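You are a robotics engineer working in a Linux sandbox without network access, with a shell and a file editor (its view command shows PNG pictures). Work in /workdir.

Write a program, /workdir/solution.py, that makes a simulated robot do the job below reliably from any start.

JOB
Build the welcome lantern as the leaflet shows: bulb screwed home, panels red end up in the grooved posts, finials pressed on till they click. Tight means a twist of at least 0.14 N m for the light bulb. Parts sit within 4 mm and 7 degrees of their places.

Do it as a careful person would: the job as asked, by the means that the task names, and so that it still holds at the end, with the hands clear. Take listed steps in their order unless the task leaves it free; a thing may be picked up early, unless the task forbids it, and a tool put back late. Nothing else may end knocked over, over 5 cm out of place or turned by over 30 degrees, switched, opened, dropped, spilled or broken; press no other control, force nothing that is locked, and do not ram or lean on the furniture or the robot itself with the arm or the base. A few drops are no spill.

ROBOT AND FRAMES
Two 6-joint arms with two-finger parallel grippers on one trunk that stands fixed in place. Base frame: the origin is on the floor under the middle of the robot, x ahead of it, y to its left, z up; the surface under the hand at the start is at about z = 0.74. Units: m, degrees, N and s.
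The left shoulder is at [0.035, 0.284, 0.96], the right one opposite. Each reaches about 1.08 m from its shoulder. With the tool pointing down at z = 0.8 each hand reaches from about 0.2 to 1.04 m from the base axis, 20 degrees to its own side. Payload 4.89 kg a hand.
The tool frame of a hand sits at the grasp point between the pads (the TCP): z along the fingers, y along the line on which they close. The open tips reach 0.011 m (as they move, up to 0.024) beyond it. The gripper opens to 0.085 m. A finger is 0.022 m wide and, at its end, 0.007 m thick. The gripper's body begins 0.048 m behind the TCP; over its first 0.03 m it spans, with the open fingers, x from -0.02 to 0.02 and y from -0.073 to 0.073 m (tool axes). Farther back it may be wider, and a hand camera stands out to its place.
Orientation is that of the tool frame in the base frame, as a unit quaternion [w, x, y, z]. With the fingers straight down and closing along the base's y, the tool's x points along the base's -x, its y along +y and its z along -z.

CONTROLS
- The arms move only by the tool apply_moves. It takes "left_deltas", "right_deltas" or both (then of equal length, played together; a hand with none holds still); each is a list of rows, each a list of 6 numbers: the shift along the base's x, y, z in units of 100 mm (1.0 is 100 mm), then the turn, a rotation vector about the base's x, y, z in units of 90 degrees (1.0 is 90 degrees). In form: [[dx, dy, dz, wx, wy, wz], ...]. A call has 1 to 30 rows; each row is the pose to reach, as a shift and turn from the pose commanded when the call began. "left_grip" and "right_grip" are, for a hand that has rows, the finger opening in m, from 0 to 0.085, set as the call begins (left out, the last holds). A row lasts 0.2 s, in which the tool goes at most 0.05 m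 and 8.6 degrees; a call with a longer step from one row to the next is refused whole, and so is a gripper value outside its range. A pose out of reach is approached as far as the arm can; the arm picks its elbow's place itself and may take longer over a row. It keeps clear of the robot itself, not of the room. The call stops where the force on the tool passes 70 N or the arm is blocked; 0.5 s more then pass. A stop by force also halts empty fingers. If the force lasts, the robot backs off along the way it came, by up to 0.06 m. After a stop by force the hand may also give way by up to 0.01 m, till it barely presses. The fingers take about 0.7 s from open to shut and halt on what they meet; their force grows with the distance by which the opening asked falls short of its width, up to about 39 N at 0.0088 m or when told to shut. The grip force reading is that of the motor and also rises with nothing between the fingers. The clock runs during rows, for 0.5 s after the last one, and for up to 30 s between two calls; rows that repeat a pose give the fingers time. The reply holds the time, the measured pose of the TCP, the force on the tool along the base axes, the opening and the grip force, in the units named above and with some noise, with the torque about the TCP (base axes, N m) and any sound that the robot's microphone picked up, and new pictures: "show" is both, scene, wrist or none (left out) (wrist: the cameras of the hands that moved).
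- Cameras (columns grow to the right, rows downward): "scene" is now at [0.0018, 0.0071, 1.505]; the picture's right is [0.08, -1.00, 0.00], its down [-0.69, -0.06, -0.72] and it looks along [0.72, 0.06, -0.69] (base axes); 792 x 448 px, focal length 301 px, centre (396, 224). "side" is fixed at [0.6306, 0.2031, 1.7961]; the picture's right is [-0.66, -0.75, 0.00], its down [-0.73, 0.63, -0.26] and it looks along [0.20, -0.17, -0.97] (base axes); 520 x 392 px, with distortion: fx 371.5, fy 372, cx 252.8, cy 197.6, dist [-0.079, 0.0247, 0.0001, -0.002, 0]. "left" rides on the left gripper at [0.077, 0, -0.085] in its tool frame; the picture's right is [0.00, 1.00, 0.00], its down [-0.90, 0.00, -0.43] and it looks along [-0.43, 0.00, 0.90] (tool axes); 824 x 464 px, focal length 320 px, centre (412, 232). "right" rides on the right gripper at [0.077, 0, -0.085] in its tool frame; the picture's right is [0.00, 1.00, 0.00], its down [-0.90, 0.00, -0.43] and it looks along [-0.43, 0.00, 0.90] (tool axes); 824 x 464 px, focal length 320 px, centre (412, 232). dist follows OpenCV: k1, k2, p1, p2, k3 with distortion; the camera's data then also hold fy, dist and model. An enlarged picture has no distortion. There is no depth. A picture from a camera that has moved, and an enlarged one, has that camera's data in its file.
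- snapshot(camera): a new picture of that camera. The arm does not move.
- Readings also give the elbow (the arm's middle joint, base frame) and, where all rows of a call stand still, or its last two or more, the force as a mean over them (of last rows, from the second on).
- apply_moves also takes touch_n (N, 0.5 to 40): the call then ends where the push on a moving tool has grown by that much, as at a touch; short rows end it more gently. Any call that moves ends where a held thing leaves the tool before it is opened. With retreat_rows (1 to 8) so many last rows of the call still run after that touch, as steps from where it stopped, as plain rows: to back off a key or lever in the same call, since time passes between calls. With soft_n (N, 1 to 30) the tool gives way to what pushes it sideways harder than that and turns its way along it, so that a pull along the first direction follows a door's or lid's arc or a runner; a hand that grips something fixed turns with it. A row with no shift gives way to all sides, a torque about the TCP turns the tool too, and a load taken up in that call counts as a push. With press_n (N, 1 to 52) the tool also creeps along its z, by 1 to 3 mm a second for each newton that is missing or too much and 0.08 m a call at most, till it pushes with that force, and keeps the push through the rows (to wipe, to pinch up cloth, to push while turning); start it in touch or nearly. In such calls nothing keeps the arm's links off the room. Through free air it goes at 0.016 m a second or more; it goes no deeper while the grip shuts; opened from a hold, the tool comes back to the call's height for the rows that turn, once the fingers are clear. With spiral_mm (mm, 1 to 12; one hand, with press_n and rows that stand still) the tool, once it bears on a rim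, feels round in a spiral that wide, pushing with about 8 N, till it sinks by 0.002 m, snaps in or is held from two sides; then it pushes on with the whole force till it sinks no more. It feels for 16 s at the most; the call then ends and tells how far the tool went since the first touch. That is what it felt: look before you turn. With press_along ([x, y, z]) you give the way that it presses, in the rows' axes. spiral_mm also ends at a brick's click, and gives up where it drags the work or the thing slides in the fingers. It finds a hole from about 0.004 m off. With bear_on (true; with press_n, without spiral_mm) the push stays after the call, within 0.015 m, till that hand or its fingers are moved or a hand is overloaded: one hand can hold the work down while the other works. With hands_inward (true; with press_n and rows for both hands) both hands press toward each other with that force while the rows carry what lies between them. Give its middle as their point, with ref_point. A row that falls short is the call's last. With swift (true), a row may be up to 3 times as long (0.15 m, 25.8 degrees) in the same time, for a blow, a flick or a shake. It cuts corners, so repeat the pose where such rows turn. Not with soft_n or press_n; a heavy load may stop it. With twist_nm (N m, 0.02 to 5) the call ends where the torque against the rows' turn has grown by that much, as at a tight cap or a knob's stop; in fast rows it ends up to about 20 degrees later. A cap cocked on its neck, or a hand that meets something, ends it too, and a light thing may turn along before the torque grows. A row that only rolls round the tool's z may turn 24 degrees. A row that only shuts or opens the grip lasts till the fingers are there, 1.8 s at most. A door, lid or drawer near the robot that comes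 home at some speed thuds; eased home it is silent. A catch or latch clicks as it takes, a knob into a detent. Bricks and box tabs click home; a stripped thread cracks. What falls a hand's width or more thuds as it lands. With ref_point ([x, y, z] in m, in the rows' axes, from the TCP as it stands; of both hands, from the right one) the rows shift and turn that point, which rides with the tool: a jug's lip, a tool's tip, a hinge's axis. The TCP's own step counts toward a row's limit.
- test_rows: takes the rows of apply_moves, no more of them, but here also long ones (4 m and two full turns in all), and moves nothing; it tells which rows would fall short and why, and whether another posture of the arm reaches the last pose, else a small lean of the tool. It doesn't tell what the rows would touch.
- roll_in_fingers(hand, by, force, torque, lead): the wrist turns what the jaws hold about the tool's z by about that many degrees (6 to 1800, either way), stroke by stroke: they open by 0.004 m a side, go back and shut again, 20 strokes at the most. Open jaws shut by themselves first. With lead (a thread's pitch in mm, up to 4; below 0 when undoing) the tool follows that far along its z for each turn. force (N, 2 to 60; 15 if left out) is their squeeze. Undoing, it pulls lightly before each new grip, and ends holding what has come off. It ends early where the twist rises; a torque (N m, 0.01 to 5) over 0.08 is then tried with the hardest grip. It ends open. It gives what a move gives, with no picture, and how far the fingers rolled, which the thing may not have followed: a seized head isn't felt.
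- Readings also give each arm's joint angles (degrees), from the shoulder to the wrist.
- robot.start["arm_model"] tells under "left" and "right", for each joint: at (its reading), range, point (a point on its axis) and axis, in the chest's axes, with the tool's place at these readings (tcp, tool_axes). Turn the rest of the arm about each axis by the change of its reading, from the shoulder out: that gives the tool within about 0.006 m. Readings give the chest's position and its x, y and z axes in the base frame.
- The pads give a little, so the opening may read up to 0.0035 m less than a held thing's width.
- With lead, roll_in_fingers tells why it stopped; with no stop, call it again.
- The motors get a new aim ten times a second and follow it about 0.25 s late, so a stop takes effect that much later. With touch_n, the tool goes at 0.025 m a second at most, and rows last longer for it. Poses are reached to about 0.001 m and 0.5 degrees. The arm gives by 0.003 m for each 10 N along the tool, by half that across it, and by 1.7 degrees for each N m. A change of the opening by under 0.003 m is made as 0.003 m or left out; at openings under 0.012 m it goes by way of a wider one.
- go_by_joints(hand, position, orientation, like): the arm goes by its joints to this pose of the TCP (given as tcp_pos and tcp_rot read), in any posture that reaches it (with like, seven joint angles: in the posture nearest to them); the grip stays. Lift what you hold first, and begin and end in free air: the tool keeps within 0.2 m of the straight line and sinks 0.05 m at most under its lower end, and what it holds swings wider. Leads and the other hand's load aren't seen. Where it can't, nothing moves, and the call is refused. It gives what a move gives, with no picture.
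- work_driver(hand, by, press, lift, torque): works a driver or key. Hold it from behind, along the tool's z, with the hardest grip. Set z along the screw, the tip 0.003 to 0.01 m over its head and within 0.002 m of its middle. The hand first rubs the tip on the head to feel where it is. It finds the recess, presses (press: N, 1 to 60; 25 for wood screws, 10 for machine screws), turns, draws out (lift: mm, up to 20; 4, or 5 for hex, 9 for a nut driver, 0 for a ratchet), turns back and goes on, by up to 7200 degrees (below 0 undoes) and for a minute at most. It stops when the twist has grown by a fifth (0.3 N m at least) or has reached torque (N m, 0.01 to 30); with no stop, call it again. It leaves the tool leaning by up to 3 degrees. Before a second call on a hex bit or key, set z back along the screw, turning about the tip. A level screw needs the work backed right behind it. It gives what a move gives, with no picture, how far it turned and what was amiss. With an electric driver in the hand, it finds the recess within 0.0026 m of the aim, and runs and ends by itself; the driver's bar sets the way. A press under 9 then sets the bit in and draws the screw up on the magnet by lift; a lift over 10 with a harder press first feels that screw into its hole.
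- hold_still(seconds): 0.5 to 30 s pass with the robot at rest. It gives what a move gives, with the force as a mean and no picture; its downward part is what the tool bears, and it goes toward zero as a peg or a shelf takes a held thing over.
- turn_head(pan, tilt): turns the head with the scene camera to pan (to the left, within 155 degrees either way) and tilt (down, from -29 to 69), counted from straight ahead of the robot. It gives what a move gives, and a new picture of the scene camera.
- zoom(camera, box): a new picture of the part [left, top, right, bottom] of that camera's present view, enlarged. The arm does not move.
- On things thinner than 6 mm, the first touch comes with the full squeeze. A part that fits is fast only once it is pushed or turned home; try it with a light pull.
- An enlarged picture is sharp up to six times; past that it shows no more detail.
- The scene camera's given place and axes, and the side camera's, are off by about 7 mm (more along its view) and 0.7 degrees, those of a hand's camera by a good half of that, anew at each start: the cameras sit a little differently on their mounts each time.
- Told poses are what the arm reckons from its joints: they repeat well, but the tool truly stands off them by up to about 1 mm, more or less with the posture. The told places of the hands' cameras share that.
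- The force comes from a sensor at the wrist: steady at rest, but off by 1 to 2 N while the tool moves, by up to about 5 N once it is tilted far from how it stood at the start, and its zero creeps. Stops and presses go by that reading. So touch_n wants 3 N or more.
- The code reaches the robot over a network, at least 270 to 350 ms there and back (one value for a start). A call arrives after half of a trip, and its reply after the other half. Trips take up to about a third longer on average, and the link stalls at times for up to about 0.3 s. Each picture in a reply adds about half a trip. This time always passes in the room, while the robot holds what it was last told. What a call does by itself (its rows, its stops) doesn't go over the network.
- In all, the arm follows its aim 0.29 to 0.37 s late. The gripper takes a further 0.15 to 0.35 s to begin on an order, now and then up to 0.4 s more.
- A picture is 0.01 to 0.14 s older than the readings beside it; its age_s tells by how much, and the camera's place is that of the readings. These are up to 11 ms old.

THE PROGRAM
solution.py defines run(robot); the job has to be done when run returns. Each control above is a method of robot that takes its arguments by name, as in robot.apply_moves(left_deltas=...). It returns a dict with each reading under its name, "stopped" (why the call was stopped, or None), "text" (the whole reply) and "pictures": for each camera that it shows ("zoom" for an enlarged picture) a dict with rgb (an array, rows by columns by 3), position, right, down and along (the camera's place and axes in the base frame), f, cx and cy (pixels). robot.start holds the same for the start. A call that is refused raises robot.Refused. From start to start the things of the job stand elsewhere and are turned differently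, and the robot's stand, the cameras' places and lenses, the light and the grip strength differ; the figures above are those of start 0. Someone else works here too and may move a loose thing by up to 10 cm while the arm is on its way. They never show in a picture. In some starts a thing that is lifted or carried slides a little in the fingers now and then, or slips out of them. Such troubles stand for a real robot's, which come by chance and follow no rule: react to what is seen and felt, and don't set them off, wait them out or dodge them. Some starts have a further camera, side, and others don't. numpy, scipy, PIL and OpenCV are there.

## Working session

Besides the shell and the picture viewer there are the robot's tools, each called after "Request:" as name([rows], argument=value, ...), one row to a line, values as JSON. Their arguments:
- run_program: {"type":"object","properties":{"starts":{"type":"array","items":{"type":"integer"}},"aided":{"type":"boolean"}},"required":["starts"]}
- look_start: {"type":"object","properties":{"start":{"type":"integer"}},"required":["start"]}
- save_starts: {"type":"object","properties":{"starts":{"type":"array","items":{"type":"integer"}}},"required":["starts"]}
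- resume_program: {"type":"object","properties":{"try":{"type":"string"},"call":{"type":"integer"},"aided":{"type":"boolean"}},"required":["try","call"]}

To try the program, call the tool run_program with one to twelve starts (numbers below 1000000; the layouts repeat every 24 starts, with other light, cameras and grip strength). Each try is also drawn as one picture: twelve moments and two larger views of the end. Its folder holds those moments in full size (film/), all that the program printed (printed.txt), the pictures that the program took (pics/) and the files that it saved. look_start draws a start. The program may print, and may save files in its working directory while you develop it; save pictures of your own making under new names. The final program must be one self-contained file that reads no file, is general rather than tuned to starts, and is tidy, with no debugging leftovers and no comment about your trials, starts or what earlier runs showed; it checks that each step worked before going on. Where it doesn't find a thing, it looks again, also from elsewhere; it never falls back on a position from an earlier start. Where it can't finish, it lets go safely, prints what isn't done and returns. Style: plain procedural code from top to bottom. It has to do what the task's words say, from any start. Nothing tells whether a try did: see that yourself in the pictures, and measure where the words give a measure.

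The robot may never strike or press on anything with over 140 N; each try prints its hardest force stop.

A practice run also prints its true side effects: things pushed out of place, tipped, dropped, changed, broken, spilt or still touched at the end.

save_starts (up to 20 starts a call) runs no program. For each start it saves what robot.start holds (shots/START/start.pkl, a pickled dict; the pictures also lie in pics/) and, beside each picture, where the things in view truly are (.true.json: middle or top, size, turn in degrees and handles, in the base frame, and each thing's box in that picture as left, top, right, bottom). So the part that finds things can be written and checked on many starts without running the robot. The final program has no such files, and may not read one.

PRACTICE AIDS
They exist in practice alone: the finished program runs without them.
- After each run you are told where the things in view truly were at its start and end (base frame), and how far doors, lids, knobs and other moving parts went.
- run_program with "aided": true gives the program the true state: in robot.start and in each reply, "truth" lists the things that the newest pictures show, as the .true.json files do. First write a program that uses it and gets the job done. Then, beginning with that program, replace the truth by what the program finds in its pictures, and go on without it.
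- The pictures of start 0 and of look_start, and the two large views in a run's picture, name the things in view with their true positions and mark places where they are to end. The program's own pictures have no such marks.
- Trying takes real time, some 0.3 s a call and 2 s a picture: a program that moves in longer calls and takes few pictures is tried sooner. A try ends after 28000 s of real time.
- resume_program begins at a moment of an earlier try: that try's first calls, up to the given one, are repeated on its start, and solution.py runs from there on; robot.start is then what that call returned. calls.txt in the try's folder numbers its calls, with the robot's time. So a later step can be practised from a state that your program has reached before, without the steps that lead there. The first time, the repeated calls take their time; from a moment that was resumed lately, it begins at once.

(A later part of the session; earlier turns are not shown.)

```bash
cd /workdir; cat dev/p3_looking.py
```

```text
# ---------------------------------------------------------------- looking at one thing

UPRIGHT = np.eye(4)
STEEP, SLANTED = ((-13, 0), (10, 0)), ((25, 0), (38, 0))
# How each kind rests on the table, at heading zero; the usual way comes first (the frame lies on a spacer).
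RESTING = {
    "base": [shift(z=0.03)],
    "ring": [UPRIGHT, shift(-0.007, 0, 0.026) @ turn(Y, 90)],
    "bulb": [shift(z=0.0205) @ turn(Y, 72), shift(z=0.0205) @ turn(Y, 100)],
    "post": [shift(0.065, 0, 0.01) @ turn(Y, 90)],
    "panel": [shift(0.064, 0, 0.002) @ turn(Y, 90) @ turn(Z, 90)],
    "frame": [shift(z=0.022), shift(z=0.008)],
    "finial": [shift(-0.012, 0, 0.0083) @ turn(Y, 84), UPRIGHT],
    "post rack": [UPRIGHT],
    "panel rack": [UPRIGHT],
    "leaflet": [turn(Y, 29)],
}


def extent(name, T):
    return bulk_balls(name, T)[:, :3]


def middle(name, T):
    return apply(T, BULK[kind_of(name)][0][0])


def viewpoints(hand, point, distance, slants):
    """The hand's camera in all free places from which it faces the point; slants are (tilt, roll) of the tool."""
    for far in (distance, 1.3 * distance, 1.7 * distance):
        back = shift(0.233 * far - 0.077, 0, 0.085 - 0.972 * far)
        poses = np.array([at(point, pointing(yaw, tilt)) @ turn(Z, roll) @ back
                          for tilt, roll in slants for yaw in range(-170, 180, 20)])
        poses = poses[within_reach(posture(hand, poses), ARM_SPAN - 0.01)]
        if len(poses):
            poses = poses[clearance(hand, posture(hand, poses), 0.085) > 0.03]
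        if len(poses) > 2:
            break
    if not len(poses):
        raise Trouble("there is no place to look from")
    return [camera_at(hand, T) for T in poses]


def in_sight(camera, name, T):
    """The share of the part's outline that the camera would see."""
    return len(outline(camera, name, T, 40)[0]) / 40


def look_from_elsewhere(hand, name, T, views, slants=STEEP + SLANTED, margin=0.015):
    """A picture of the part from the viewpoint close at hand that adds most to the views taken so far."""
    point, points = middle(name, T), extent(name, T)

    def merit(camera):
        sight = unit(camera["told"][:3, 3] - point)
        change = [min(np.linalg.norm(sight - unit(v["told"][:3, 3] - point)), 0.6)
                  + min(apart(camera["tool"], v["tool"])[1], 90) / 250 for v in views]
        sides = min(*abs(sight @ T[:3, :2]), 0.5) if kind_of(name) == "post" and views else 0
        return (min(change, default=3 * sight[2]) + 2 * sides + in_sight(camera, name, T)
                - apart(camera["tool"], tool(hand))[1] / 600)

    cameras = viewpoints(hand, point, 0.2 + np.ptp(points, axis=0).max() / 2, slants)
    travel(hand, max(cameras, key=merit)["tool"], 0.085)
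    return take_picture(hand, points, margin)


def calibrate(hand):
    """Finds how the hand's camera really sits on its mount, from pictures of the base at differing slants."""
    park(OTHER[hand])
    views, B = [], things["base"]
    for slant in ((0, 0), (35, 0), (30, 90), (35, 180), (30, -90), (20, 0)):
        try:
            view = look_from_elsewhere(hand, "base", B, views, [slant], 0.02)
        except Trouble:
            continue
        sight = unit(B[:3, 3] - view["pose"][:3, 3])
        guesses = [shift(*sight * d) @ turn_about(B, a) for a in (0, -3, 3, -6, 6) for d in np.arange(-0.024, 0.025, 0.006)]
        view["base"], share = best_fit("base", guesses, [view], UPRIGHT, (0.02, 0.02, 0.02, 1, 1, 8), (X, Y), 0.025)
        log('  cal view', hand, round(share, 2)) #D
        if share > 0.6:
            views.append(view)
    if len(views) < 4:
        raise Trouble("the base is not where it was seen")

    def posed(values):
        error = nudge(values[:6])
        return ({"base": turn_about(shift(*values[6:8]) @ B, values[8])},
                [dict(view, pose=view["told"] @ error) for view in views])

    spread = np.array([0.008] * 3 + [0.4] * 3 + [0.02, 0.02, 5])

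    def misses(x):
        poses, cameras = posed(x * spread)
        return np.concatenate([x] + [(project(camera, extent("base", poses["base"])[::9])
                                      - project(view, extent("base", view["base"])[::9])).ravel()
                                     for camera, view in zip(cameras, views)])

    first = least_squares(misses, np.zeros(9), loss="soft_l1").x * spread
    values, shares = adjust(["base"], views, lambda v: posed(first + v), spread / 3, (5, 3, 3))
    log('calibrated', hand, len(views), (first + values).round(4).tolist(), shares) #D
    if shares["base"] < 0.65:
        raise Trouble("the pictures of the base do not agree")
    mount_error[hand] = nudge((first + values)[:6])
    things.update(posed(first + values)[0])


def turn_about(T, degrees, point=None):
    """T, turned about the upright through the point (its own origin if none is given)."""
    point = T[:3, 3] if point is None else point
    return shift(*point) @ turn(Z, degrees) @ shift(*-point) @ T


def lookalikes(name, T, askew=False):
    """Poses that the colours hardly tell from T: a panel's lean, a post's ends, and its roll if it lies askew."""
    if kind_of(name) == "panel" and lean(T) < 5:
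        return [T @ shift(z=-0.128) @ turn(X, a) @ shift(z=0.128) for a in (0, -2.5, 2.5)]
    if kind_of(name) != "post" or lean(T) < 30:
        return [T]
    over = shift(z=-0.065) @ turn(X, 180) @ shift(z=0.065)
    return [T @ U @ turn(Z, a) for U in (UPRIGHT, over) for a in ((0, 18, 36, 54, 72) if askew else (0,))]


def groove_marks(view, name, T):
    """For each of the post's four sides, how much darker its middle is than its flanks; nan where it is not seen."""
    marks = np.full(4, np.nan)
    view = dict(view, around=dict(view["around"], **{name: T}))
    for side in range(4):
        S = T @ turn(Z, 90 * side)
        rows = np.array([[apply(S, (0.01, y, z)) for z in np.linspace(-0.105, -0.008, 16)]
                         for y in (-0.0063, 0.0063, -0.0018, -0.0006, 0.0006, 0.0018)])
        pixels = project(view, rows)
        seen = ((pixels > 2) & (pixels < view["size"] - 2)).all((0, 2))
        seen &= ~hidden(view, rows.reshape(-1, 3)).reshape(6, -1).any(0)
        sight = unit(view["pose"][:3, 3] - rows[0, 8]) @ S[:3, :3]
        if sight[0] > max(0.2, 0.5 * abs(sight[1])) and seen.sum() > 3:
            tones = np.log(sample(view["tone"], pixels).sum(2)[:, seen])
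            marks[side] = np.median(tones[:2].min(0) - tones[2:], axis=1).max()
    return marks


def read_grooves(name, views):
    """Turns the post's frame so that its x and y axes point out of the grooves. Tells whether that is clear."""
    marks = np.array([groove_marks(view, name, things[name]) for view in views])
    said = np.nan_to_num(np.clip((marks - 0.17) / 0.14, -1, 1)).sum(0)
    x, y = said[0] - said[2], said[1] - said[3]
    log('      grooves', marks.round(2).tolist(), round(x, 2), round(y, 2)) #D
    things[name] = things[name] @ turn(Z, heading(np.sign([x, y]) + 1e-9) - 45) if x and y else things[name]
    return min(abs(x), abs(y)) > 0.6


def examine(name, views):
    """Measures a loose part anew from all of these views. Only with two or more is its slant open to doubt."""
    kind, T = kind_of(name), things[name]
    guesses = [turn_about(U, a, middle(name, T)) for U in lookalikes(name, T) for a in (0, -5, 5)]
    if kind in ("finial", "bulb") and len(views) < 3:
        guesses += [turn_about(T, a, middle(name, T)) for a in range(12, 360, 12)]
        if middle(name, T)[2] < TABLE + 0.035:
            spot = shift(*middle(name, T)[:2], TABLE)
            guesses += [spot @ turn(Z, a) @ R for R in RESTING[kind] for a in range(0, 360 if lean(R) else 1, 12)]
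    starts = likely_poses(name, guesses, views, (X, Y), 0.012, 5)
    T, share = max((refine(name, U, views, UPRIGHT, (0.004, 0.004, 0, 0, 0, 6), (12, 7, 4, 3, 3)) for U in starts),
                   key=lambda fit: fit[1])
    if len(views) > 1:
        U, better = max((refine(name, U, views, UPRIGHT, [0.004] * 3 + [12] * 3, radii)
                         for U, radii in [(T, (5, 3, 3))] + [(U, (16, 11, 7, 5, 3, 3)) for U in starts[:3]]), key=lambda fit: fit[1])
        T = U if better > share + 0.04 else T
        share = refine(name, T, views[-1:], UPRIGHT, [0.0005] * 3 + [0] * 3, (4, 3))[1]
    note('examine ' + name, views[-1]['hand'], views[-1], [(name, T)], share) #D
    if share < (0.5 if len(views) > 1 else 0.25):
        doubted.append((name, things.pop(name)))
        raise Trouble(f"the {kind} is not where it was seen")
    things[name] = T


def inspect(hand, name):
    """Looks at a loose part from above and from aside, and at a post till its grooves are clear."""
    park(OTHER[hand])
    views = []
    for _ in range(4):
        views.append(look_from_elsewhere(hand, name, things[name], views))
        examine(name, views)
        if len(views) > 1 and (kind_of(name) != "post" or read_grooves(name, views)):
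            return views
    raise Trouble("the grooves of a post cannot be made out")


def watch(hand):
    """Brings the other hand's camera to where it sees the held part, as far as may be along the line of the grip."""
    name, grip = held[hand]
    T = tool(hand) @ grip
    point = (middle(name, T) + things["base"][:3, 3] + 0.05 * Z) / 2

    def merit(camera):
        sight = unit(camera["told"][:3, 3] - middle(name, T))
        squarely = min(abs(sight @ tool(hand)[:3, 1]), 0.4 if kind_of(name) in ("finial", "ring") else 0.7)
        return (squarely + 1.5 * in_sight(camera, name, T) + 0.7 * in_sight(camera, "base", things["base"])
                - 0.1 * strain(OTHER[hand], camera["tool"])[0] - apart(camera["tool"], tool(OTHER[hand]))[1] / 900)

    cameras = viewpoints(OTHER[hand], point, 0.37, ((32, 0), (44, 0), (56, 0)))
    with contextlib.suppress(InTheWay):
        travel(OTHER[hand], max(cameras, key=merit)["tool"], 0.085)


def fit_base(view, span=0.005):
    B = things["base"]
    return best_fit("base", [turn_about(B, a) for a in (0, -1.5, 1.5)], [view], UPRIGHT,
                    (0.003, 0.003, 0.001, 0, 0, 2), (X, Y), span, 2)


def onto_pin(B, finial, views):
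    """The lantern's pose, shifted by as much as the pin under the held finial stands off its place."""
    place = min((B @ poses[0] for poses in PLACES["finial"]), key=lambda T: apart(T, finial)[0])
    views = [dict(view, around={"finial": finial, "frame": B @ mounted["frame"][1]}) for view in views]
    pin, share = best_fit("pin", [place], views, UPRIGHT, (0.0015, 0.0015, 0.0003, 0, 0, 0), (X, Y), 0.002, 1)
    log('    pin', (difference(place, pin)[0] * 1000).round(1), round(share, 2)); now['pin'] = pin #D
    return shift(*difference(place, pin)[0][:2]) @ B if share > 0.4 else B


def fit_held(hand, views):
    """From pictures of the held part and of the lantern by both cameras: the poses of both, and how well they fit."""
    name, grip = held[hand]
    F = tool(hand)
    (theirs, their_share), (own, own_share) = fit_base(views[2]), fit_base(views[3])
    offset = own[:3, 3] - theirs[:3, 3]
    if min(their_share, own_share) < 0.5 or np.linalg.norm(offset) > 0.004:
        own, offset = own if own_share > their_share else theirs, np.zeros(3)
    B = at(own[:3, 3] * [1, 1, 0] + things["base"][2, 3] * Z, own)

    def cameras(change):
        return [dict(view, pose=shift(*(offset + change) * (view["hand"] != hand)) @ view["pose"],
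                     around=dict(view["around"], base=B)) for view in views]

    pivot = F @ shift(z=0.012)
    guesses = [pivot @ turn(Y, a) @ inv(pivot) @ F @ grip for a in sorted(range(-36, 37, 3), key=abs)]
    spread = [0.003, 0.0005, 0.003, 0.5, 3, 0.7]
    found, _ = best_fit(name, guesses, cameras(0)[:2], F, spread, (F[:3, 0], F[:3, 2]), 0.009)

    def posed(values):
        return ({"base": turn_about(shift(*values[6:8]) @ B, values[8]),
                 name: pivot @ nudge(values[:6]) @ inv(pivot) @ found}, cameras(values[9:]))

    values, shares = adjust(["base", name], views, posed, spread + [0.001, 0.001, 1] + [0.0008] * 3, (5, 3, 3))
    poses, cameras = posed(values)
    now['fit'] = (cameras, (offset + values[9:]) * 1000, own_share, their_share) #D
    if kind_of(name) == "finial":
        poses["base"] = onto_pin(poses["base"], poses[name], cameras[:2])
    return poses, shares


def measure_held(hand):
    """Measures, with both hands' cameras, how the part sits in the fingers and where the lantern stands."""
    name, grip = held[hand]
    lantern = np.vstack([extent(part, things[part]) for part in ["base", *mounted]])
    views = [take_picture(h, points) for points in (extent(name, tool(hand) @ grip), lantern) for h in (OTHER[hand], hand)]
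    poses, shares = fit_held(hand, views)
    for camera in now['fit'][0][1:]: show(dict(camera, around=dict(camera['around'], **poses)), poses.items(), 'held ' + name) #D
    note('held ' + name, OTHER[hand], now['fit'][0][0], [(n, poses[n]) for n in (name, 'base')], shares[name]) #D
    d, w = difference(grip, inv(tool(hand)) @ poses[name]); log('    in-hand', (d * 1000).round(1), w.round(1), 'base', (difference(things['base'], poses['base'])[0] * 1000).round(1)[:2], 'cam', now['fit'][1].round(1), 'share %.2f' % shares['base']) #D
    if shares["base"] < 0.45:
        raise Trouble("the base is not where it was seen")
    place_base(poses["base"])
    if shares[name] > 0.45:
        held[hand] = (name, inv(tool(hand)) @ poses[name])
```

```bash
cd /workdir; cat dev/p4_finding.py
```

```text
# ---------------------------------------------------------------- finding things by their colours

def lattice(xs, ys, zs):
    return np.array(list(itertools.product(xs, ys, zs)), float)


def border(a, b, z, n=6):
    corners = oblong(a, b, z)
    return np.vstack([np.linspace(p, q, n, endpoint=False) for p, q in zip(corners, np.roll(corners, -1, 0))])


def ball(radius, z=0.0):
    return np.vstack([circle(radius * np.cos(a), z + radius * np.sin(a), n=n) for a, n in ((-0.8, 5), (0, 8), (0.8, 5))])


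# What marks each kind: colours that are (weight above zero) or are not to be seen at points of its own frame, in mm.
MARKS = {
    "leaflet": [("paper", 1, lattice([0], np.linspace(-200, 200, 11), [10, 60, 120])),
                ("paper", -0.5, lattice([0], np.linspace(-200, 200, 11), [-10])),
                ("paper", -0.5, lattice([0], [-222, 222], [10, 60, 120]))],
    "base": [("wood", 0.5, border(68, 68, -2)), ("wood", 0.5, border(32, 32, -2, 3)), ("wood", -0.5, border(88, 88, -8))],
    "frame": [("wood", 0.5, border(69, 69, -2)), ("wood", 0.5, border(48, 48, -2)),
              ("wood", -0.3, border(85, 85, -4)), ("wood", -0.3, border(28, 28, -4, 3))],
    "post rack": [("pine", 0.7, border(28, 118, 20, 8)), ("wood", 0.4, lattice([0], np.arange(-100, 101, 10), [70, 130])),
                  ("pine", -0.5, border(46, 136, 12, 8))],
    "panel rack": [("silk", 0.6, lattice([-35, 0, 35], [-75, -25, 25, 75], [115, 50])), ("pine", 0.6, border(54, 94, 18, 8)),
                   ("pine", -0.5, border(71, 111, 10, 8))],
    "post": [("wood", 0.8, lattice([-6, 6], [-6, 6], np.linspace(-124, -6, 8))),
             ("pine", 0.3, np.vstack([lattice([-4, 4], [-4, 4], [-139]), lattice([0], [0], [7, 12])])),
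             ("wood", -0.3, lattice([-18, 18], [-18, 18], np.linspace(-120, -10, 5)))],
    "panel": [("red", 0.5, lattice([-38, -15, 15, 38], [0], [-11, -26, -42])),
              ("blue", 0.5, lattice([-38, -15, 15, 38], [0], [-58, -85, -117]))],
    "ring": [("brass", 1, np.vstack([circle(21, z, n=12) for z in (3, 11)])),
             ("brass", -0.4, circle(37, 7)), ("brass", -0.2, circle(4, 9, n=4))],
    "bulb": [("white", 1, np.vstack([ball(13), circle(5, -22, n=4)])), ("white", -0.7, ball(34))],
    "finial": [("brass", 1, np.vstack([circle(4, z, n=4) for z in (4, 12, 19)])), ("brass", -0.7, ball(25, 12))],
}
# The colours that each kind shows somewhere.
OWN_COLOURS = {"base": "wood", "frame": "wood", "post": "wood pine", "panel": "wood red blue silk", "ring": "brass pine",
               "finial": "brass pine", "bulb": "white", "post rack": "wood pine", "panel rack": "wood pine",
               "spacer": "wood pine", "leaflet": "wood pine brass white red blue silk"}
PLAN = np.stack(np.meshgrid(np.arange(0.46, 1.25, 0.004), np.arange(-0.8, 0.8, 0.004), [TABLE], indexing="ij"), -1)[:, :, 0]
# Places of the left tool from which its camera sees the table: x, y, z, yaw, tilt, roll. The right ones mirror them.
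LOOKOUTS = [(0.7, 0.42, 1.15, 0, 0, 0), (0.92, 0.26, 1.09, -10, 22, 140), (0.72, 0.1, 1.15, 0, 0, 0)]
NAMES = ["leaflet", "base", "frame", "panel rack", "post rack", "ring"] + [
    f"{kind} {k}" for kind in ("panel", "post", "finial") for k in (1, 2, 3, 4)] + ["bulb"]
chance = np.random.default_rng(1)


def rise(values, low, high):
    return np.clip((values - low) / (high - low), 0, 1)


def robot_mask(view):
    mask = np.ones(view["rgb"].shape[:2], np.float32)
    depths = apply(inv(view["pose"]), view["robot"][:, :3])
    for pixel, depth, radius in zip(project(view, view["robot"][:, :3]), depths, view["robot"][:, 3]):
        if depth[2] > radius + 0.02:
            size = view["f"] * (radius + 0.003) * np.linalg.norm(depth) / depth[2] ** 2
            cv2.circle(mask, tuple(int(v) for v in pixel), int(size), 0, -1)
    return mask


def sort_colours(view):
    """Adds maps of the parts' colours to a view. They are judged against the colour of the table."""
    view["free"] = robot_mask(view)
    view["claimed"] = {}
    logs = np.log(view["tone"] ** 2 + 8)
    pixels = project(view, PLAN[38:135:2, 60:340:2])
    bare = sample(logs, pixels)[sample(view["free"], pixels, cv2.BORDER_CONSTANT) > 0.99]
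    r, g, b = (logs - np.median(bare[bare[:, 1] >= np.percentile(bare[:, 1], 35)], 0)).transpose(2, 0, 1)
    redness, yellowness = r - g, g - b
    red, blue = rise(redness, 0.5, 0.8), rise(-yellowness, 0.15, 0.35)
    plain = rise(g, -0.35, -0.2) * rise(yellowness, -0.05, -0.02) * rise(-yellowness, -0.1, -0.06) * view["free"]
    sums = cv2.blur(cv2.blur(np.dstack([g * plain, yellowness * plain, plain]), (51, 51)), (51, 51))
    smooth = cv2.GaussianBlur(yellowness, (0, 0), 1.5)
    brighter, whiter = g - sums[..., 0] / (sums[..., 2] + 0.01), sums[..., 1] / (sums[..., 2] + 0.01) - smooth
    view["colours"] = {
        "table": rise(g, -0.4, -0.25) * rise(-abs(redness), -0.06, -0.04) * rise(-abs(yellowness), -0.06, -0.04),
        "wood": rise(redness, 0.08, 0.14) * rise(-g, 0.2, 0.35) * rise(1.6 * redness - yellowness, -0.05, 0.03) * (1 - red),
        "pine": rise(yellowness, 0.07, 0.13) * rise(g, -0.7, -0.45) * rise(yellowness - redness, -0.02, 0.04),
        "brass": rise(yellowness - 1.4 * np.maximum(redness, 0), 0.04, 0.16),
        "paper": rise(-smooth, 0.012, 0.04) * rise(g, -0.2, -0.05),
        "white": rise(whiter, 0.01, 0.03) * rise(brighter, -0.12, 0.02),
        "red": red, "blue": blue, "silk": np.maximum(np.maximum(red, blue), rise(-g, 1.3, 1.8)),
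    }
    view["colours"] = {colour: image * view["free"] for colour, image in view["colours"].items()}
    return view


def blank_out(views, name, T):
    """Notes where a known thing covers the views, and which colours it accounts for there."""
    kind = kind_of(name)
    for view in views:
        faces = project(view, apply(T, (BARE_BASE if kind == "base" else SHAPES[kind])["faces"]))
        mask = np.zeros(view["free"].shape, np.uint8)
        for face in np.clip(faces, -5000, 5000).round().astype(np.int32):
            cv2.fillConvexPoly(mask, face, 1)
        mask = cv2.dilate(mask, np.ones((5, 5), np.uint8))
        view["free"] = view["free"] * (1 - mask)
        view["claimed"].update({colour: mask | view["claimed"].get(colour, 0) for colour in OWN_COLOURS[kind].split()})


def votes(views, colour):
    """For each view, where it shows the colour unaccounted for, and where it has a say at all."""
    ballots = []
    for view in views:
        image = view["colours"][colour]
        before = rise(image, 0.75, 1) * (1 - view["free"]) * (1 - view["claimed"].get(colour, 0))
        ballots.append((view, np.dstack([image * view["free"] + before, view["free"] + before])))
    return ballots


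def evidence(ballots, points):
    """How clearly the views show a colour at these points."""
    total = sum(sample(image, project(view, points), cv2.BORDER_CONSTANT) for view, image in ballots)
    return (total[..., 0] + 0.15) / (total[..., 1] + 0.6)


def likeness(kind, views):
    """A function that tells, for poses, how well a thing of this kind there would explain the colours."""
    ballots = {colour: votes(views, colour) for colour, _, _ in MARKS[kind]}
    return lambda poses: sum(weight * evidence(ballots[colour], placed(poses, points / 1000)).mean(1)
                             for colour, weight, points in MARKS[kind])


def improve(kind, merit, poses, spread, rounds=14):
    """A random search that starts from the best of these poses; spread gives its first steps (shift, turn)."""
    centre = np.array(BULK[kind][0][0])
    for k in range(rounds):
        parents = poses[np.argsort(-merit(poses))[:max(3, 30 - 3 * k)]]
        poses = np.repeat(parents, 240 // len(parents), 0)
        steps = chance.normal(size=(len(poses), 6)) * spread * 0.82 ** k
        centres = placed(poses, centre[None])[:, 0] + steps[:, :3]
        poses[:, :3, :3] = Rotation.from_rotvec(steps[:, 3:], degrees=True).as_matrix() @ poses[:, :3, :3]
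        poses[:, :3, 3] = centres - poses[:, :3, :3] @ centre
        poses = np.concatenate([parents, poses])
    merits = merit(poses)
    return poses[merits.argmax()], merits.max()


def hot_spots(kind, views, heights, count):
    """The points over the table, at one of these heights, where the kind's main colour is densest."""
    size = np.median(BULK[kind][0][1])
    ballots = votes(views, MARKS[kind][0][0])
    density = [(evidence(ballots, PLAN + h * Z) - 0.25) * now["table top"] for h in heights]
    density = np.array([cv2.GaussianBlur(np.maximum(d, 0), (0, 0), size * 150) for d in density])
    spots = []
    for _ in range(count):
        level, row, column = np.unravel_index(density.argmax(), density.shape)
        spots.append(PLAN[row, column] + heights[level] * Z)
        density[:, np.linalg.norm(PLAN - PLAN[row, column], axis=2) < size + 0.03] = 0
    return spots


def seats(kind):
    """The poses in which the racks and the lantern may hold a part."""
    poses = [things["base"] @ T for _, T in free_places(kind)] if kind in PLACES and now.get("turn") == kind else []
    if kind == "post":
        poses += [things["post rack"] @ shift(0, y, 0.152) for y in (-0.1, -0.05, 0, 0.05, 0.1)]
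    if kind == "panel":
        poses += [things["panel rack"] @ shift(0, y, 0.133) for y in (-0.075, -0.025, 0.025, 0.075)]
    return poses


def vacant(kind, T):
    return all(np.linalg.norm(middle(name, U) - middle(kind, T)) > 0.015
               for name, U in things.items() if kind_of(name) == kind)


def find(name, views, anyhow):
    """The likeliest pose of a thing, and its merit: in a seat, resting on the table or, with anyhow, in any way."""
    kind = kind_of(name)
    size, colours = np.median(BULK[kind][0][1]), likeness(kind, views)
    body = np.vstack([points for _, weight, points in MARKS[kind] if weight > 0]) / 1000
    body = body[::len(body) // 12]

    def merit(poses):
        points = placed(poses, body)
        depth = -np.minimum(distance_to_things(points, ["spacer"]), distance_to_table(points))
        return colours(poses) - 0.6 * rise(depth, 0.001, 0.006).mean(1)

    level = np.array([size / 4 + 0.003] * 2 + [0, 0, 0, 8])
    found = [(T, colours(T[None])[0] + 0.05) for T in seats(kind) if vacant(kind, T)]
    for rank, rest in enumerate(RESTING[kind]):
        for spot in hot_spots(kind, views, [apply(rest, MARKS[kind][0][2][0] / 1000)[2]], 5):
            T, value = improve(kind, merit, np.array([shift(*spot[:2], TABLE) @ S @ rest for S in SPINS]), level)
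            found.append((T, value - 0.03 * rank))
    if anyhow:
        for spot in hot_spots(kind, views, np.arange(0.01, 0.2, 0.012), 3):
            poses = np.tile(UPRIGHT, (600, 1, 1))
            poses[:, :3, :3] = Rotation.random(600, random_state=chance).as_matrix()
            poses = at(spot - poses[:, :3, :3] @ MARKS[kind][0][2].mean(0) / 1000, poses)
            T, value = improve(kind, merit, poses, np.array([size / 6 + 0.006] * 3 + [12] * 3), 18)
            found.append((T, value - 0.04))
    return max(found, key=lambda f: f[1])


def find_table(views):
    """Finds the table's top and the line of its front edge."""
    top = (evidence(votes(views, "table"), PLAN) > 0.4).astype(np.uint8)
    labels, stats = cv2.connectedComponentsWithStats(cv2.morphologyEx(top, cv2.MORPH_OPEN, np.ones((3, 3))))[1:3]
    top = labels == 1 + stats[1:, cv2.CC_STAT_AREA].argmax()
    front = PLAN[top.argmax(0), np.arange(top.shape[1])][75:325]
    x, slope = least_squares(lambda v: v[0] + v[1] * front[:, 1] - front[:, 0], [np.median(front[:, 0]), 0],
                             loss="cauchy", f_scale=0.004).x
    now["table"] = shift(x - 0.002, 0, TABLE) @ turn(Z, -np.degrees(np.arctan(slope)))
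    hull = cv2.convexHull(np.argwhere(top)[:, ::-1].astype(np.int32))
    now["table top"] = cv2.fillConvexPoly(np.zeros(top.shape, np.float32), hull, 1)


def enter(views, name, T):
    things[name] = T
    blank_out(views, name, T)


def locate(views, anyhow=()):
    """Finds in the views all the things that are not known. Those named in anyhow may lie in any way."""
    views = [sort_colours(dict(view, pose=view["told"] @ mount_error[view["hand"]])) for view in views]
    if "leaflet" not in things:
        find_table(views)
    for name, T in things.items():
        blank_out(views, name, T)
    for name in [name for name in NAMES if name not in things]:
        if name in things:
            continue
        kind = kind_of(name)
        T, merit = find(name, views, name in anyhow)
        if kind in ("base", "frame", "post rack", "panel rack") or name in anyhow:
            tilt = 4 * (min(abs(lean(T) - lean(rest)) for rest in RESTING[kind] + [UPRIGHT]) > 0.01)
            sights = [dict(view, around=scenery()) for view in views]
            T, share = max((refine(name, U, sights, UPRIGHT, (0.004, 0.004, tilt / 1000, tilt, tilt, 4), (5, 4, 3, 3))
                            for U in lookalikes(name, T, tilt > 0)), key=lambda fit: fit[1])
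            log('  edge share', name, round(share, 2)) #D
        log('  found', name, fmt(T), 'merit %.2f' % merit, nearest_truth(name, T, views)) #D
        if merit < 0.36:
            raise Trouble(f"the {kind} is not to be seen")
        if kind.endswith("rack"):
            things[name], part = T, kind_of(name[:-4])
            poses = np.array(seats(part))
            for k, index in enumerate(np.argsort(-likeness(part, views)(poses))[:4]):
                enter(views, f"{part} {k + 1}", poses[index])
                log('  seat', part, fmt(poses[index]), nearest_truth(part, poses[index], views)) #D
        enter(views, name, T)
        if kind == "frame" and "spacer" not in things:
            things["spacer"] = at((*T[:2, 3], TABLE), T)
        if kind == "leaflet":
            local = apply(inv(T), PLAN)
            now["table top"] *= (local[..., 0] < 0) | (abs(local[..., 1]) > 0.26)


def look_round(again):
    """Pictures of the whole table from both hands; when it is done again, from somewhat other places."""
    views = []
    for hand, side in SIDE.items():
        park(OTHER[hand])
        for x, y, z, yaw, tilt, roll in LOOKOUTS:
            spot = np.array([x, y * side, z]) + again * chance.uniform((-0.05, -0.06, -0.03), (0, 0.06, 0))
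            travel(hand, at(spot, pointing(yaw * side, tilt) @ turn(Z, roll * side)), 0.085)
            views.append(take_picture(hand))
            keepview(views[-1], 'survey') #D
            views[-1]['truth'] = now.get('truth') #D
        park(hand)
    return views
```

```bash
cd /workdir; cat dev/p5_handling.py
```

```text
# ---------------------------------------------------------------- choosing grips

# For each kind: the point that the pads take, and how far the fingers may reach below it.
GRIP_POINT = {"base": (0, 0, 0.016), "ring": (0, 0, 0.007), "bulb": (0, 0, 0), "post": (0, 0, -0.02),
              "panel": (0, 0, -0.012), "frame": (0, -0.0585, -0.004), "finial": (0, 0, 0.016)}
UNDERREACH = {"base": 0.012, "ring": 0.005, "bulb": 0.013, "post": 0.008, "panel": 0.012, "frame": 0.0032,
              "finial": 0.0078}
# How far a part is lifted to come free, and how high over its place it is lined up.
LIFT = {"post": 0.025, "panel": 0.025}
HOVER = {"ring": 0.038, "bulb": 0.02, "post": 0.027, "panel": 0.156, "frame": 0.03, "finial": 0.021}
# How far from its final height a part may be when it counts as put in.
SEATED = {"ring": 0.004, "bulb": 0.005, "post": 0.004, "panel": 0.004, "frame": 0.004, "finial": 0.007}
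# Where a part is aimed, beside its measured place, in one attempt after the other.
AIMS = [(0, 0), (0, 0), (0.0008, 0), (0, 0.0008), (-0.0008, 0), (0, -0.0008), (0, 0)]
STANDOFF = shift(z=-0.045)
SPINS = [turn(Z, a) for a in range(0, 360, 15)]
QUARTERS = [turn(Z, a) for a in range(0, 360, 90)]
# For each place in the lantern, the poses in which a part may sit there, in the base's own frame.
PLACES = {
    "ring": [SPINS],
    "bulb": [[shift(z=0.068) @ S for S in SPINS]],
    "post": [[Q @ shift(-0.055, -0.055, 0.13)] for Q in QUARTERS],
    "panel": [[Q @ shift(0, -0.055, 0.128) @ S for S in QUARTERS[::2]] for Q in QUARTERS],
    "frame": [[shift(z=0.138) @ Q for Q in QUARTERS]],
    "finial": [[Q @ shift(-0.055, -0.055, 0.138) @ S for S in SPINS] for Q in QUARTERS],
}


def gap_for(name):
    return WIDTH[kind_of(name)] + (0.014 if kind_of(name) in ("finial", "post") else 0.02)


def grips_for(name, T, askew=False):
    """Tool poses that hold the part at T, and a cost for each. With askew it may turn a little in the fingers."""
    kind = kind_of(name)
    tilts = np.arange(-60, 61, 7.5)
    if kind in ("post", "panel", "frame"):
        sides = QUARTERS if kind == "frame" else [UPRIGHT]
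        turns = range(0, 360, 90 if kind == "post" else 180)
        offsets = {"post": (0,), "panel": (0, -0.025, 0.025), "frame": (0, -0.018, 0.018)}[kind]
        choices = [(T @ Q @ shift(x) @ at(GRIP_POINT[kind], pointing(yaw, tilt)), abs(x) * 25 + (tilt / 60) ** 2)
                   for Q in sides for x in offsets for yaw in turns for tilt in tilts]
    else:
        point, axis = apply(T, GRIP_POINT[kind]), T[:3, 2]
        along = heading(axis) if lean(T) > 20 else 0
        choices = [(at(point, pointing(along + yaw, tilt)), 0) for yaw in range(0, 360, 15) for tilt in tilts]
        limit = {"finial": 1.1, "bulb": 0.5}.get(kind, 0.1) if askew else 0.1
        choices = [(G, 2 * abs(G[:3, 1] @ axis)) for G, _ in choices if abs(G[:3, 1] @ axis) < limit]
    grips, costs = map(np.array, zip(*choices))
    lowest = 0.011 * (abs(grips[:, 2, 0]) + abs(grips[:, 2, 2]))
    upward = unit(Z - grips[:, 2:3, 1] * grips[:, :3, 1])
    grips = grips @ shift(z=0.011 - fingertip(WIDTH[kind] - 0.002))
    if kind in ("bulb", "finial") and lean(T) > 30:
        costs = costs + ((grips @ turn(Y, -38))[:, :3, 2] @ T[:3, 2]) ** 4
    grips[:, :3, 3] += upward * np.maximum(lowest - UNDERREACH[kind], 0)[:, None]
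    return grips, costs


def strain(hand, T):
    """How awkward tool poses are for the arm; infinite where they are out of its reach."""
    Q = posture(hand, T)
    stretch, swing, roll = np.hypot(Q[:, 1], Q[:, 2]), np.degrees(abs(Q[:, 4])), np.degrees(abs(Q[:, 5]))
    tilt = lean(np.reshape(T, (-1, 4, 4)) @ DOWN)
    cost = (tilt / 45) ** 2 + (np.maximum(stretch - 0.76, 0) / 0.045) ** 2 + (swing / 70) ** 4 + (roll / 170) ** 4
    return np.where(within_reach(Q) & (tilt < 62), cost, np.inf)


def crowding(hand, T, width, ignore):
    """A cost for how close the hand comes to things at these poses, open and on its way in."""
    room = np.min([clearance(hand, posture(hand, U), width, ignore, grazing=True, other=parked(OTHER[hand]))
                   for U in (T, T @ shift(z=-0.025))], 0)
    return np.where(room > 0.0008, (np.maximum(0.009 - room, 0) / 0.004) ** 2, np.inf)


def choose(name, goals, hover, askew=False, hands=tuple(SIDE)):
    """The best hand, grip and goal (its index) for taking a part to one of the goals, given as (pose, cost)."""
    kind, best = kind_of(name), (np.inf, None)
    poses, extra = map(np.array, zip(*goals))
    for hand in hands:
        if hand in held:
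            grips, costs, T = tool(hand)[None], np.zeros(1), tool(hand) @ held[hand][1]
        else:
            T = things[name]
            grips, costs = grips_for(name, T, askew)
            costs = costs + strain(hand, grips) + 0.05 * strain(hand, grips @ STANDOFF)
            costs += 0.05 * strain(hand, shift(z=LIFT.get(kind, 0.015)) @ grips)
            costs += 2 * max(-SIDE[hand] * T[1, 3], 0)
            grips, costs = grips[costs < np.inf], costs[costs < np.inf]
            if len(grips):
                costs += crowding(hand, grips, gap_for(name), [name, "spacer"] if kind == "frame" else [name])
        if not (costs < np.inf).any():
            continue
        ends = (poses[None] @ inv(T) @ grips[:, None]).reshape(-1, 4, 4)
        total = (costs[:, None] + extra).ravel() + (strain(hand, ends) + strain(hand, shift(z=hover) @ ends)) / 2
        order = np.argsort(total)
        for batch in np.array_split(order[:min(np.isfinite(total).sum(), 2000)], 10):
            if len(batch) and total[batch[0]] < best[0]:
                cost = total[batch] + crowding(hand, ends[batch], gap_for(name), [name, "base"] if kind == "ring" else [name])
                if cost.min() < best[0]:
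                    k = batch[cost.argmin()]
                    best = (cost.min(), (hand, grips[k // len(poses)], k % len(poses)))
    return best[1]


# ---------------------------------------------------------------- picking up and putting down

def pick_up(hand, name, grip):
    """From the standoff: closes the fingers on the part and lifts it."""
    kind = kind_of(name)
    near = grip @ shift(z=-0.02)
    stopped = straight(hand, near, 0.008, touch_n=6)
    settle(hand, near)
    if stopped or straight(hand, grip, 0.004, touch_n=6):
        straight(hand, grip @ STANDOFF)
        raise Trouble(f"the fingers met something on the way to the {kind}")
    set_grip(hand, 0)
    log('   closed on', name, opening(hand), now[hand + '_grip_force'], force(hand), 'off', (inv(grip) @ tool(hand))[:3, 3].round(4)); now['t grip'] = now['t'] #D
    if not 0.6 * WIDTH[kind] < opening(hand) < WIDTH[kind] + (0.008 if kind == "finial" else 0.002):
        set_grip(hand, gap_for(name))
        straight(hand, grip @ STANDOFF)
        raise Trouble(f"the fingers did not close on the {kind}")
    T = now["taken from"] = things.pop(name)
    held[hand] = (name, shift(*(inv(tool(hand)) @ grip)[:3, 3] * [1, 0, 1]) @ inv(grip) @ T)
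    straight(hand, shift(z=LIFT.get(kind, 0.015)) @ tool(hand), 0.006)


def take(name, goals, hover, askew=False):
    """Goes to a part, measures it and picks it up. Returns the hand, or None if no grip leads to a goal."""
    plan = choose(name, goals(), hover, askew)
    hand = plan[0] if plan else min(SIDE, key=lambda h: np.linalg.norm(things[name][:3, 3] - shoulder(h)))
    for _ in SIDE:
        views = inspect(hand, name)
        plan = choose(name, goals(), hover, askew, [hand]) or choose(name, goals(), hover, askew, [OTHER[hand]])
        if plan is None or plan[0] == hand:
            break
        hand = plan[0]
    if plan is None:
        return None
    park(OTHER[hand])
    travel(hand, plan[1] @ STANDOFF, gap_for(name))
    views.append(take_picture(hand, extent(name, things[name])))
    examine(name, views)
    grip = min(grips_for(name, things[name], askew)[0], key=lambda G: np.dot(apart(G, plan[1]), (1, 0.002)))
    log('   grip', name, hand, fmt(grip @ DOWN), np.round(apart(grip, plan[1]), 4)) #D
    straight(hand, grip @ STANDOFF)
    pick_up(hand, name, grip)
    return hand


def let_go(hand):
    name, grip = held.pop(hand)
    things[name] = tool(hand) @ grip
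    set_grip(hand, gap_for(name))
    straight(hand, tool(hand) @ STANDOFF, 0.008)


def lower(hand, goal):
    """Lowers the hand till it touches; returns how far above the goal that is."""
    if tool(hand)[2, 3] - goal[2, 3] > 0.035:
        if straight(hand, shift(z=0.01) @ goal, 0.005, rest=0, touch_n=5):
            return tool(hand)[2, 3] - goal[2, 3]
    straight(hand, shift(z=-0.004) @ goal, 0.002, touch_n=4)
    return tool(hand)[2, 3] - goal[2, 3]


def free_spots(name, near, room):
    """Places on the table with that much room round them, nearest to the given point first."""
    grid = np.array([(x, y, TABLE + 0.01) for x in np.arange(0.58, 0.9, 0.01) for y in np.arange(-0.6, 0.61, 0.01)])
    grid = grid[(inland(grid) > 0.07) & (distance_to_things(grid, [name]) > room)]
    return sorted(grid * [1, 1, 0] + TABLE * Z, key=lambda p: np.linalg.norm(p[:2] - near[:2]))


def set_down(hand, goals):
    """Puts what the hand holds at one of the goals."""
    name = held[hand][0]
    plan = choose(name, goals, 0.015, hands=[hand])
    if plan is None:
        raise Trouble(f"there is no place to put the {kind_of(name)} down")
    P = goals[plan[2]][0]
    travel(hand, shift(z=0.015) @ P @ inv(held[hand][1]), step=0.02 if name == "base" else 0.036)
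    left = lower(hand, P @ inv(held[hand][1]))
    log('   set down', name, fmt(P), 'left', round(left, 4)) #D
    let_go(hand)
    things[name] = P


def lay_aside(name, avoid=None):
    """Lays a loose part in an open place near the robot, its top toward the nearer shoulder."""
    kind, T = kind_of(name), things[name]
    rest = RESTING[kind][-1 if kind == "frame" or kind == "finial" and lean(T) < 30 else 0]
    goals = []
    for hand in SIDE:
        spots = free_spots(name, np.array([0.68, 0.3 * SIDE[hand]]), 0.1 if kind == "post" else 0.06)
        spots = [p for p in spots if avoid is None or np.linalg.norm(p[:2] - avoid[:2]) > 0.17]
        for spot in spots[:1]:
            facing = heading(shoulder(hand) - spot)
            goals += [(shift(*spot) @ turn(Z, facing + a) @ rest, bool(lean(rest)) * (a / 35) ** 2) for a in range(-90, 91, 15)]

    def rolled():
        """The goals, rolled about the part's axis as the part lies now."""
        T = things.get(name, tool(hand) @ held[hand][1] if hand in held else None)
        angle = heading(T[2, :2]) - heading(rest[2, :2]) if lean(rest) else 0
        return [(P @ turn(Z, -angle), cost) for P, cost in goals]

    hand = take(name, rolled, 0.015, askew=True)
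    if hand is None:
        raise Trouble(f"the {kind} is out of reach")
    set_down(hand, rolled())


def free_places(kind):
    taken = {slot for name, (slot, _) in mounted.items() if kind_of(name) == kind}
    return [(slot, T) for slot, poses in enumerate(PLACES[kind]) if slot not in taken for T in poses]


def insert(hand, place):
    """Brings the held part to its place in the lantern and lets it go there."""
    name = held[hand][0]
    kind = kind_of(name)
    above = shift(z=HOVER[kind])

    def goal():
        return things["base"] @ place @ inv(held[hand][1])

    travel(hand, above @ goal())
    for x, y in AIMS:
        if apart(tool(OTHER[hand]), parked(OTHER[hand]))[0] < 0.02:
            watch(hand)
        measure_held(hand)
        distance, angle = apart(tool(hand), above @ goal())
        if distance > 0.004 or angle > 3:
            park(OTHER[hand])
            travel(hand, above @ goal())
            watch(hand)
            measure_held(hand)
        aim = shift(x, y) @ goal()
        for _ in range(2):
            try:
                straight(hand, above @ aim, 0.005)
                settle(hand, above @ aim)
                left = lower(hand, aim)
                break
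            except InTheWay:
                straight(hand, above @ aim, 0.005)
                park(OTHER[hand])
                left = 1
        log('   lowered', name, 'left', round(left, 4), force(hand), 'side', ((tool(hand)[:3, 3] - aim[:3, 3]) * 1000).round(1)) #D
        if left < (0.006 if kind == "finial" else 0.003):
            let_go(hand)
            return
        straight(hand, above @ aim, 0.005)
    raise Trouble(f"the {kind} does not go into its place")


def seat_of(name):
    """The free place in the lantern in which the part sits, as (slot, pose in the base's frame), or None."""
    kind = kind_of(name)
    for slot, place in free_places(kind):
        offset, angle = difference(things["base"] @ place, things[name])
        if np.linalg.norm(offset[:2]) < 0.003 and abs(offset[2]) < SEATED[kind] and np.linalg.norm(angle) < 9:
            return slot, place
    return None


def check_seated(hand, name):
    """Looks whether a part that was let go sits in its place, and notes it as mounted."""
    points = extent(name, things[name])
    views = [take_picture(h, points) for h in SIDE if h == hand or apart(tool(h), parked(h))[0] > 0.02]
    for view in views:
        del view["around"][name]
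    fits = [refine(name, things[name], [view], UPRIGHT, (0.001, 0.001, 0.0005, 1, 1, 1), (10, 6, 3, 3)) for view in views]
    for view, fit in zip(views, fits): note('seated ' + name, view['hand'], view, [(name, fit[0])], fit[1]) #D
    T, share = max(fits, key=lambda fit: fit[1])
    seat = seat_of(name)
    if share < 0.5 or seat is None or apart(T, things[name])[0] > 0.004:
        del things[name]
        raise Trouble(f"the {kind_of(name)} does not sit in its place")
    mounted[name] = seat
    place_base(things["base"])


def mount(name):
    kind = kind_of(name)
    places = free_places(kind)

    def goals():
        return [(things["base"] @ T, 0) for _, T in places]

    hand = take(name, goals, HOVER[kind])
    if hand is None:
        lay_aside(name, things["base"][:3, 3])
        hand = take(name, goals, HOVER[kind])
    if hand is None:
        raise Trouble(f"no grip takes the {kind} to its place")
    plan = choose(name, goals(), HOVER[kind], hands=[hand])
    if plan is None:
        raise Trouble(f"the {kind} cannot be brought to its place")
    insert(hand, places[plan[2]][1])
    check_seated(hand, name)
```

```bash
cd /workdir; cat dev/p7_job.py dev/dbg.py
```

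```text
# ---------------------------------------------------------------- the steps of the job

ORDER = ("ring", "bulb", "post", "panel", "frame", "finial")
SMALL = ("ring", "bulb", "finial")
BUILDING_SPOT = np.array([0.71, 0.0])


def upright_tool(point, name, width):
    """The hand and the pose, fingers straight down, that suit this point over a mounted part best."""
    best = (np.inf, None, None)
    for hand in SIDE:
        poses = np.array([at(point, pointing(yaw)) for yaw in range(-90, 91, 15)])
        costs = strain(hand, poses) + strain(hand, shift(z=0.04) @ poses) + crowding(hand, poses, width, [name])
        if costs.min() < best[0]:
            best = (costs.min(), hand, poses[costs.argmin()])
    if best[1] is None:
        raise Trouble(f"the {kind_of(name)} is out of reach")
    park(OTHER[best[1]])
    return best[1:]


def find_base_again(hand):
    """Measures the base after it was handled, which may have turned it."""
    B = things["base"]
    view = look_from_elsewhere(hand, "base", B, [])
    B, share = best_fit("base", [turn_about(B, a) for a in sorted(range(-32, 33, 4), key=abs)], [view], UPRIGHT,
                        (0.01, 0.01, 0, 0, 0, 5), (X, Y), 0.012)
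    note('base again', hand, view, [('base', B)], share) #D
    if share < 0.55:
        del things["base"]
        raise Trouble("the base is not where it was seen")
    place_base(B)


def bring_base_near():
    """Sets the base where both hands reach all round the lantern."""
    small = {name: things.pop(name) for name in list(things) if kind_of(name) in SMALL}
    spots = free_spots("base", BUILDING_SPOT, 0.12)
    things.update(small)
    if not spots or farthest(spots[0]) > farthest(things["base"][:3, 3]) - 0.02:
        return
    for name, T in small.items():
        if np.linalg.norm((middle(name, T) - spots[0])[:2]) < 0.135:
            lay_aside(name, spots[0])
    goals = [(at(spots[0] + 0.03 * Z, things["base"]), 0)]
    hand = take("base", lambda: goals, 0.015)
    if hand is not None:
        set_down(hand, goals)
        find_base_again(hand)


def farthest(point):
    return max(np.linalg.norm((point - shoulder(hand))[:2]) for hand in SIDE)


def bulb_height(hand):
    """How far the middle of the globe is above the base."""
    T = things["bulb"]
    view = look_from_elsewhere(hand, "bulb", T, [], SLANTED)
    seat = mounted.pop("bulb")
    place_base(things["base"])
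    B, _ = fit_base(dict(view, around={}), 0.003)
    T, share = best_fit("bulb", [B @ shift(z=0.062)], [dict(view, around={"base": B})], UPRIGHT,
                        (0.0003, 0.0003, 0.005, 0, 0, 0), (Z, 0 * Z), 0.008)
    note('bulb height', hand, view, [('bulb', T)], share); log('   bulb height', T[2, 3] - B[2, 3]) #D
    mounted["bulb"] = seat
    place_base(things["base"])
    return T[2, 3] - B[2, 3]


def tighten_bulb():
    """Screws the bulb in till it is tight, and looks whether it has gone down all the way."""
    hand, G = upright_tool(things["bulb"][:3, 3] + 0.004 * Z, "bulb", 0.06)
    travel(hand, shift(z=0.045) @ G, 0.06)
    straight(hand, shift(z=0.02) @ G)
    settle(hand, shift(z=0.02) @ G)
    stopped = straight(hand, G, 0.004, touch_n=6)
    for _ in range(5):
        stopped = stopped or call("roll_in_fingers", hand=hand, by=600, force=15, torque=0.22, lead=2.8)["stopped"]
    sunk = G[2, 3] - tool(hand)[2, 3]
    log('   screwed', stopped, sunk) #D
    straight(hand, shift(z=0.05) @ tool(hand), grip=0.06)
    find_base_again(hand)
    height = bulb_height(hand)
    mounted["bulb"] = (0, shift(z=height))
    place_base(things["base"])
    if "hold nothing" in (stopped or ""):
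        del mounted["bulb"], things["bulb"]
        place_base(things["base"])
    if "torque asked for" not in (stopped or "") or height > 0.0635:
        raise Trouble("the bulb is not screwed home")


def press_finial(name):
    """Presses a finial with the shut fingertips, harder and harder, till it clicks."""
    hand, G = upright_tool(things[name][:3, 3] + (0.025 + fingertip(0)) * Z, name, 0)
    travel(hand, shift(z=0.03) @ G, 0)
    set_grip(hand, 0)
    now["clicked"] = False
    high = lower(hand, G)
    for push in (12, 20, 28, 36, 44, 52, 52):
        if now["clicked"] or not -0.003 < high < 0.007:
            break
        play(hand, [tool(hand)] * 4, press_n=push)
    log('   pressed', name, 'first touch', round(high, 4), 'push', push, 'now', round(tool(hand)[2, 3] - G[2, 3], 4), now['clicked']) #D
    home = now["clicked"] or -0.003 < high < 0.007 and tool(hand)[2, 3] - G[2, 3] < 0.0008
    straight(hand, shift(z=0.03) @ G, 0.006)
    if not home:
        del mounted[name], things[name]
        place_base(things["base"])
        raise Trouble("a finial did not click")


def get_to_know_the_table():
    views = look_round(now["rounds"] > 0)
    now["rounds"] += 1
    things.clear()
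    locate(views)
    for hand in SIDE:
        calibrate(hand)
    B = things["base"]
    things.clear()
    locate(views)
    if apart(B, things["base"])[0] < 0.01:
        place_base(B)


def look_again():
    """Finds what is lost, and the small loose parts, which may have been pushed."""
    views = look_round(True)
    lost = [name for name in NAMES if name not in things]
    for name in [name for name in things if kind_of(name) in SMALL and name not in mounted]:
        del things[name]
    locate(views, lost)
    place_base(things["base"])


def next_step(done):
    """The next thing to do, as (title, function, arguments); None when all is done."""
    if "survey" not in done:
        return "survey", get_to_know_the_table, ()
    if any(name not in things for name in NAMES):
        return "search", look_again, ()
    if "base" not in done and not mounted and farthest(things["base"][:3, 3]) > 0.79:
        return "base", bring_base_near, ()
    for kind in ORDER:
        now["turn"] = kind
        names = [name for name in NAMES if kind_of(name) == kind]
        for name in names:
            if name not in mounted and seat_of(name):
                mounted[name] = seat_of(name)
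                place_base(things["base"])
            if name in mounted and f"{name} fast" not in done and kind in ("bulb", "finial"):
                return (f"{name} fast", tighten_bulb, ()) if kind == "bulb" else (f"{name} fast", press_finial, (name,))
        for name in names:
            if name not in mounted:
                return name, mount, (name,)
    return None


def come_clear():
    """After a trouble: puts back what a hand holds, and draws both hands away."""
    for hand in list(held):
        try:
            park(OTHER[hand])
            set_down(hand, [(now["taken from"], 0)])
        except Trouble:
            if hand in held:
                straight(hand, shift(z=-0.2) @ tool(hand), 0.005, touch_n=5)
                name = held[hand][0]
                let_go(hand)
                del things[name]
    for hand in SIDE:
        try:
            park(hand)
        except Trouble:
            straight(hand, tool(hand) @ STANDOFF, 0.008, touch_n=10)


def run(robot):
    now.update(robot.start, robot=robot, rounds=0, table=shift(0.45, 0, TABLE))
    done, setbacks = set(), 0
    while setbacks < 7 and (step := next_step(done)):
        title, action, arguments = step
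        log('=====', title, now['t']) #D
        try:
            action(*arguments)
            done.add(title)
            setbacks *= title == "search"
        except Trouble as trouble:
            print(f"{title}: {trouble}")
            log('TROUBLE', title, trouble); call('zoom', camera='scene', box=[236, 90, 556, 290]) #D
            setbacks += 1
            come_clear()
    come_clear()
    call('zoom', camera='scene', box=[296, 140, 496, 280]) #D
    undone = [name for name in NAMES if kind_of(name) in ORDER
              and (name not in mounted or kind_of(name) in ("bulb", "finial") and f"{name} fast" not in done)]
    print("Not done: " + ", ".join(undone) if undone else "The lantern is built.")


# ---- development only
import pickle, time
def log(*a):
    with open('log.txt', 'a') as f: print(*a, file=f)
def rep(h, tag=''):
    log(tag, 't', now['t'], 'pos', now[h + '_tcp_pos'], 'F', now[h + '_force'], 'T', now[h + '_torque'], 'w', now[h + '_width'], 'gf', now[h + '_grip_force'], [l for l in now['text'].split('\n') if not l.startswith(('left_', 'right_', 't:', 'chest', 'head', 'left joints', 'right joints'))])
def truth(name):
    return [(t['centre'], t['yaw'], t['tilt']) for t in now.get('truth', []) if name in t['name']]
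def begin(robot):
    now['robot'] = robot; now.update(robot.start)
def keep(name, reply):
    for k, p in reply['pictures'].items():
        q = dict(p); q['rgb'] = cv2.imencode('.png', p['rgb'])[1]
        pickle.dump(dict(q, truth=reply.get('truth')), open(f'{name}_{k}.pkl', 'wb'))
def overlay(view, items):
    im = np.clip(view['rgb'][..., ::-1], 0, 255).astype(np.uint8).copy()
    for name, T in items:
        pts, _ = outline(view, name, T)
        for u in project(view, apply(T, pts)):
            cv2.circle(im, tuple(int(a) for a in np.round((u - 0.5) * 16)), 18, (0, 255, 0), -1, cv2.LINE_AA, 4)
    return im
def fmt(T):
    return '(%.3f %.3f %.3f) yaw %.0f lean %.0f>%.0f' % (*T[:3, 3], heading(T[:3, 0]), lean(T), heading(T[:3, 2]))
def keepview(view, tag):
    now['nv'] = now.get('nv', 0) + 1
    v = {k: x for k, x in view.items() if k not in ('tone', 'rgb') and isinstance(k, str)}
    v['jpg'] = cv2.imencode('.png', view['rgb'].astype(np.uint8))[1]; v['truth'] = now.get('truth'); v['held'] = dict(held)
    pickle.dump(v, open('v%03d_%s.pkl' % (now['nv'], tag.replace(' ', '')), 'wb'))
def show(view, items, tag):
    keepview(view, tag)
    cv2.imwrite('o%03d_%s.jpg' % (now['nv'], tag.replace(' ', '')), overlay(view, items))
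def scene(P, k=6):
    c = now['scam']; d = np.array(P) - c['position']; z = d @ c['along']
    u, v = 396 + c['f'] * (d @ c['right']) / z, 224 + c['f'] * (d @ c['down']) / z
    call('zoom', camera='scene', box=[float(a) for a in (u - 396 / k, v - 224 / k, u + 396 / k, v + 224 / k)])
K0 = {'left': [0, -.0013, .003, -.0033, -.0019, -.0039], 'right': [-.0002, -.00302, -.00622, .00132, .00065, .00348]}
def cal0():
    for h, k in K0.items(): mount_error[h] = nudge(np.r_[k[:3], -np.degrees(k[3:])])
def nearest_truth(name, T, views=None):
    c = [t for t in (sum((v.get('truth') or [] for v in views), []) if views else now.get('truth') or []) if t['name'].endswith(kind_of(name))]
    if not c: return ''
    m = apply(T, {'post': (0, 0, -.064), 'bulb': (0, 0, -.0145), 'base': (0, 0, -.002)}.get(kind_of(name), BULK[kind_of(name)][0][0]))
    t = min(c, key=lambda t: np.linalg.norm(np.array(t['centre']) - m))
    return 'err %s yaw %s tilt %s' % (((m - t['centre']) * 1000).round().astype(int), int(t['yaw']), t['tilt'])
def note(tag, hand, view, items, share):
    view = dict(view, around=dict(view['around'], **dict(items)))
    show(view, items, tag)
    log('%3d t%4.0f' % (now['nv'], now['t']), tag, hand, fmt(items[0][1]) if items else '', 'share %.2f' % share, nearest_truth(*items[0]) if items else '')
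```

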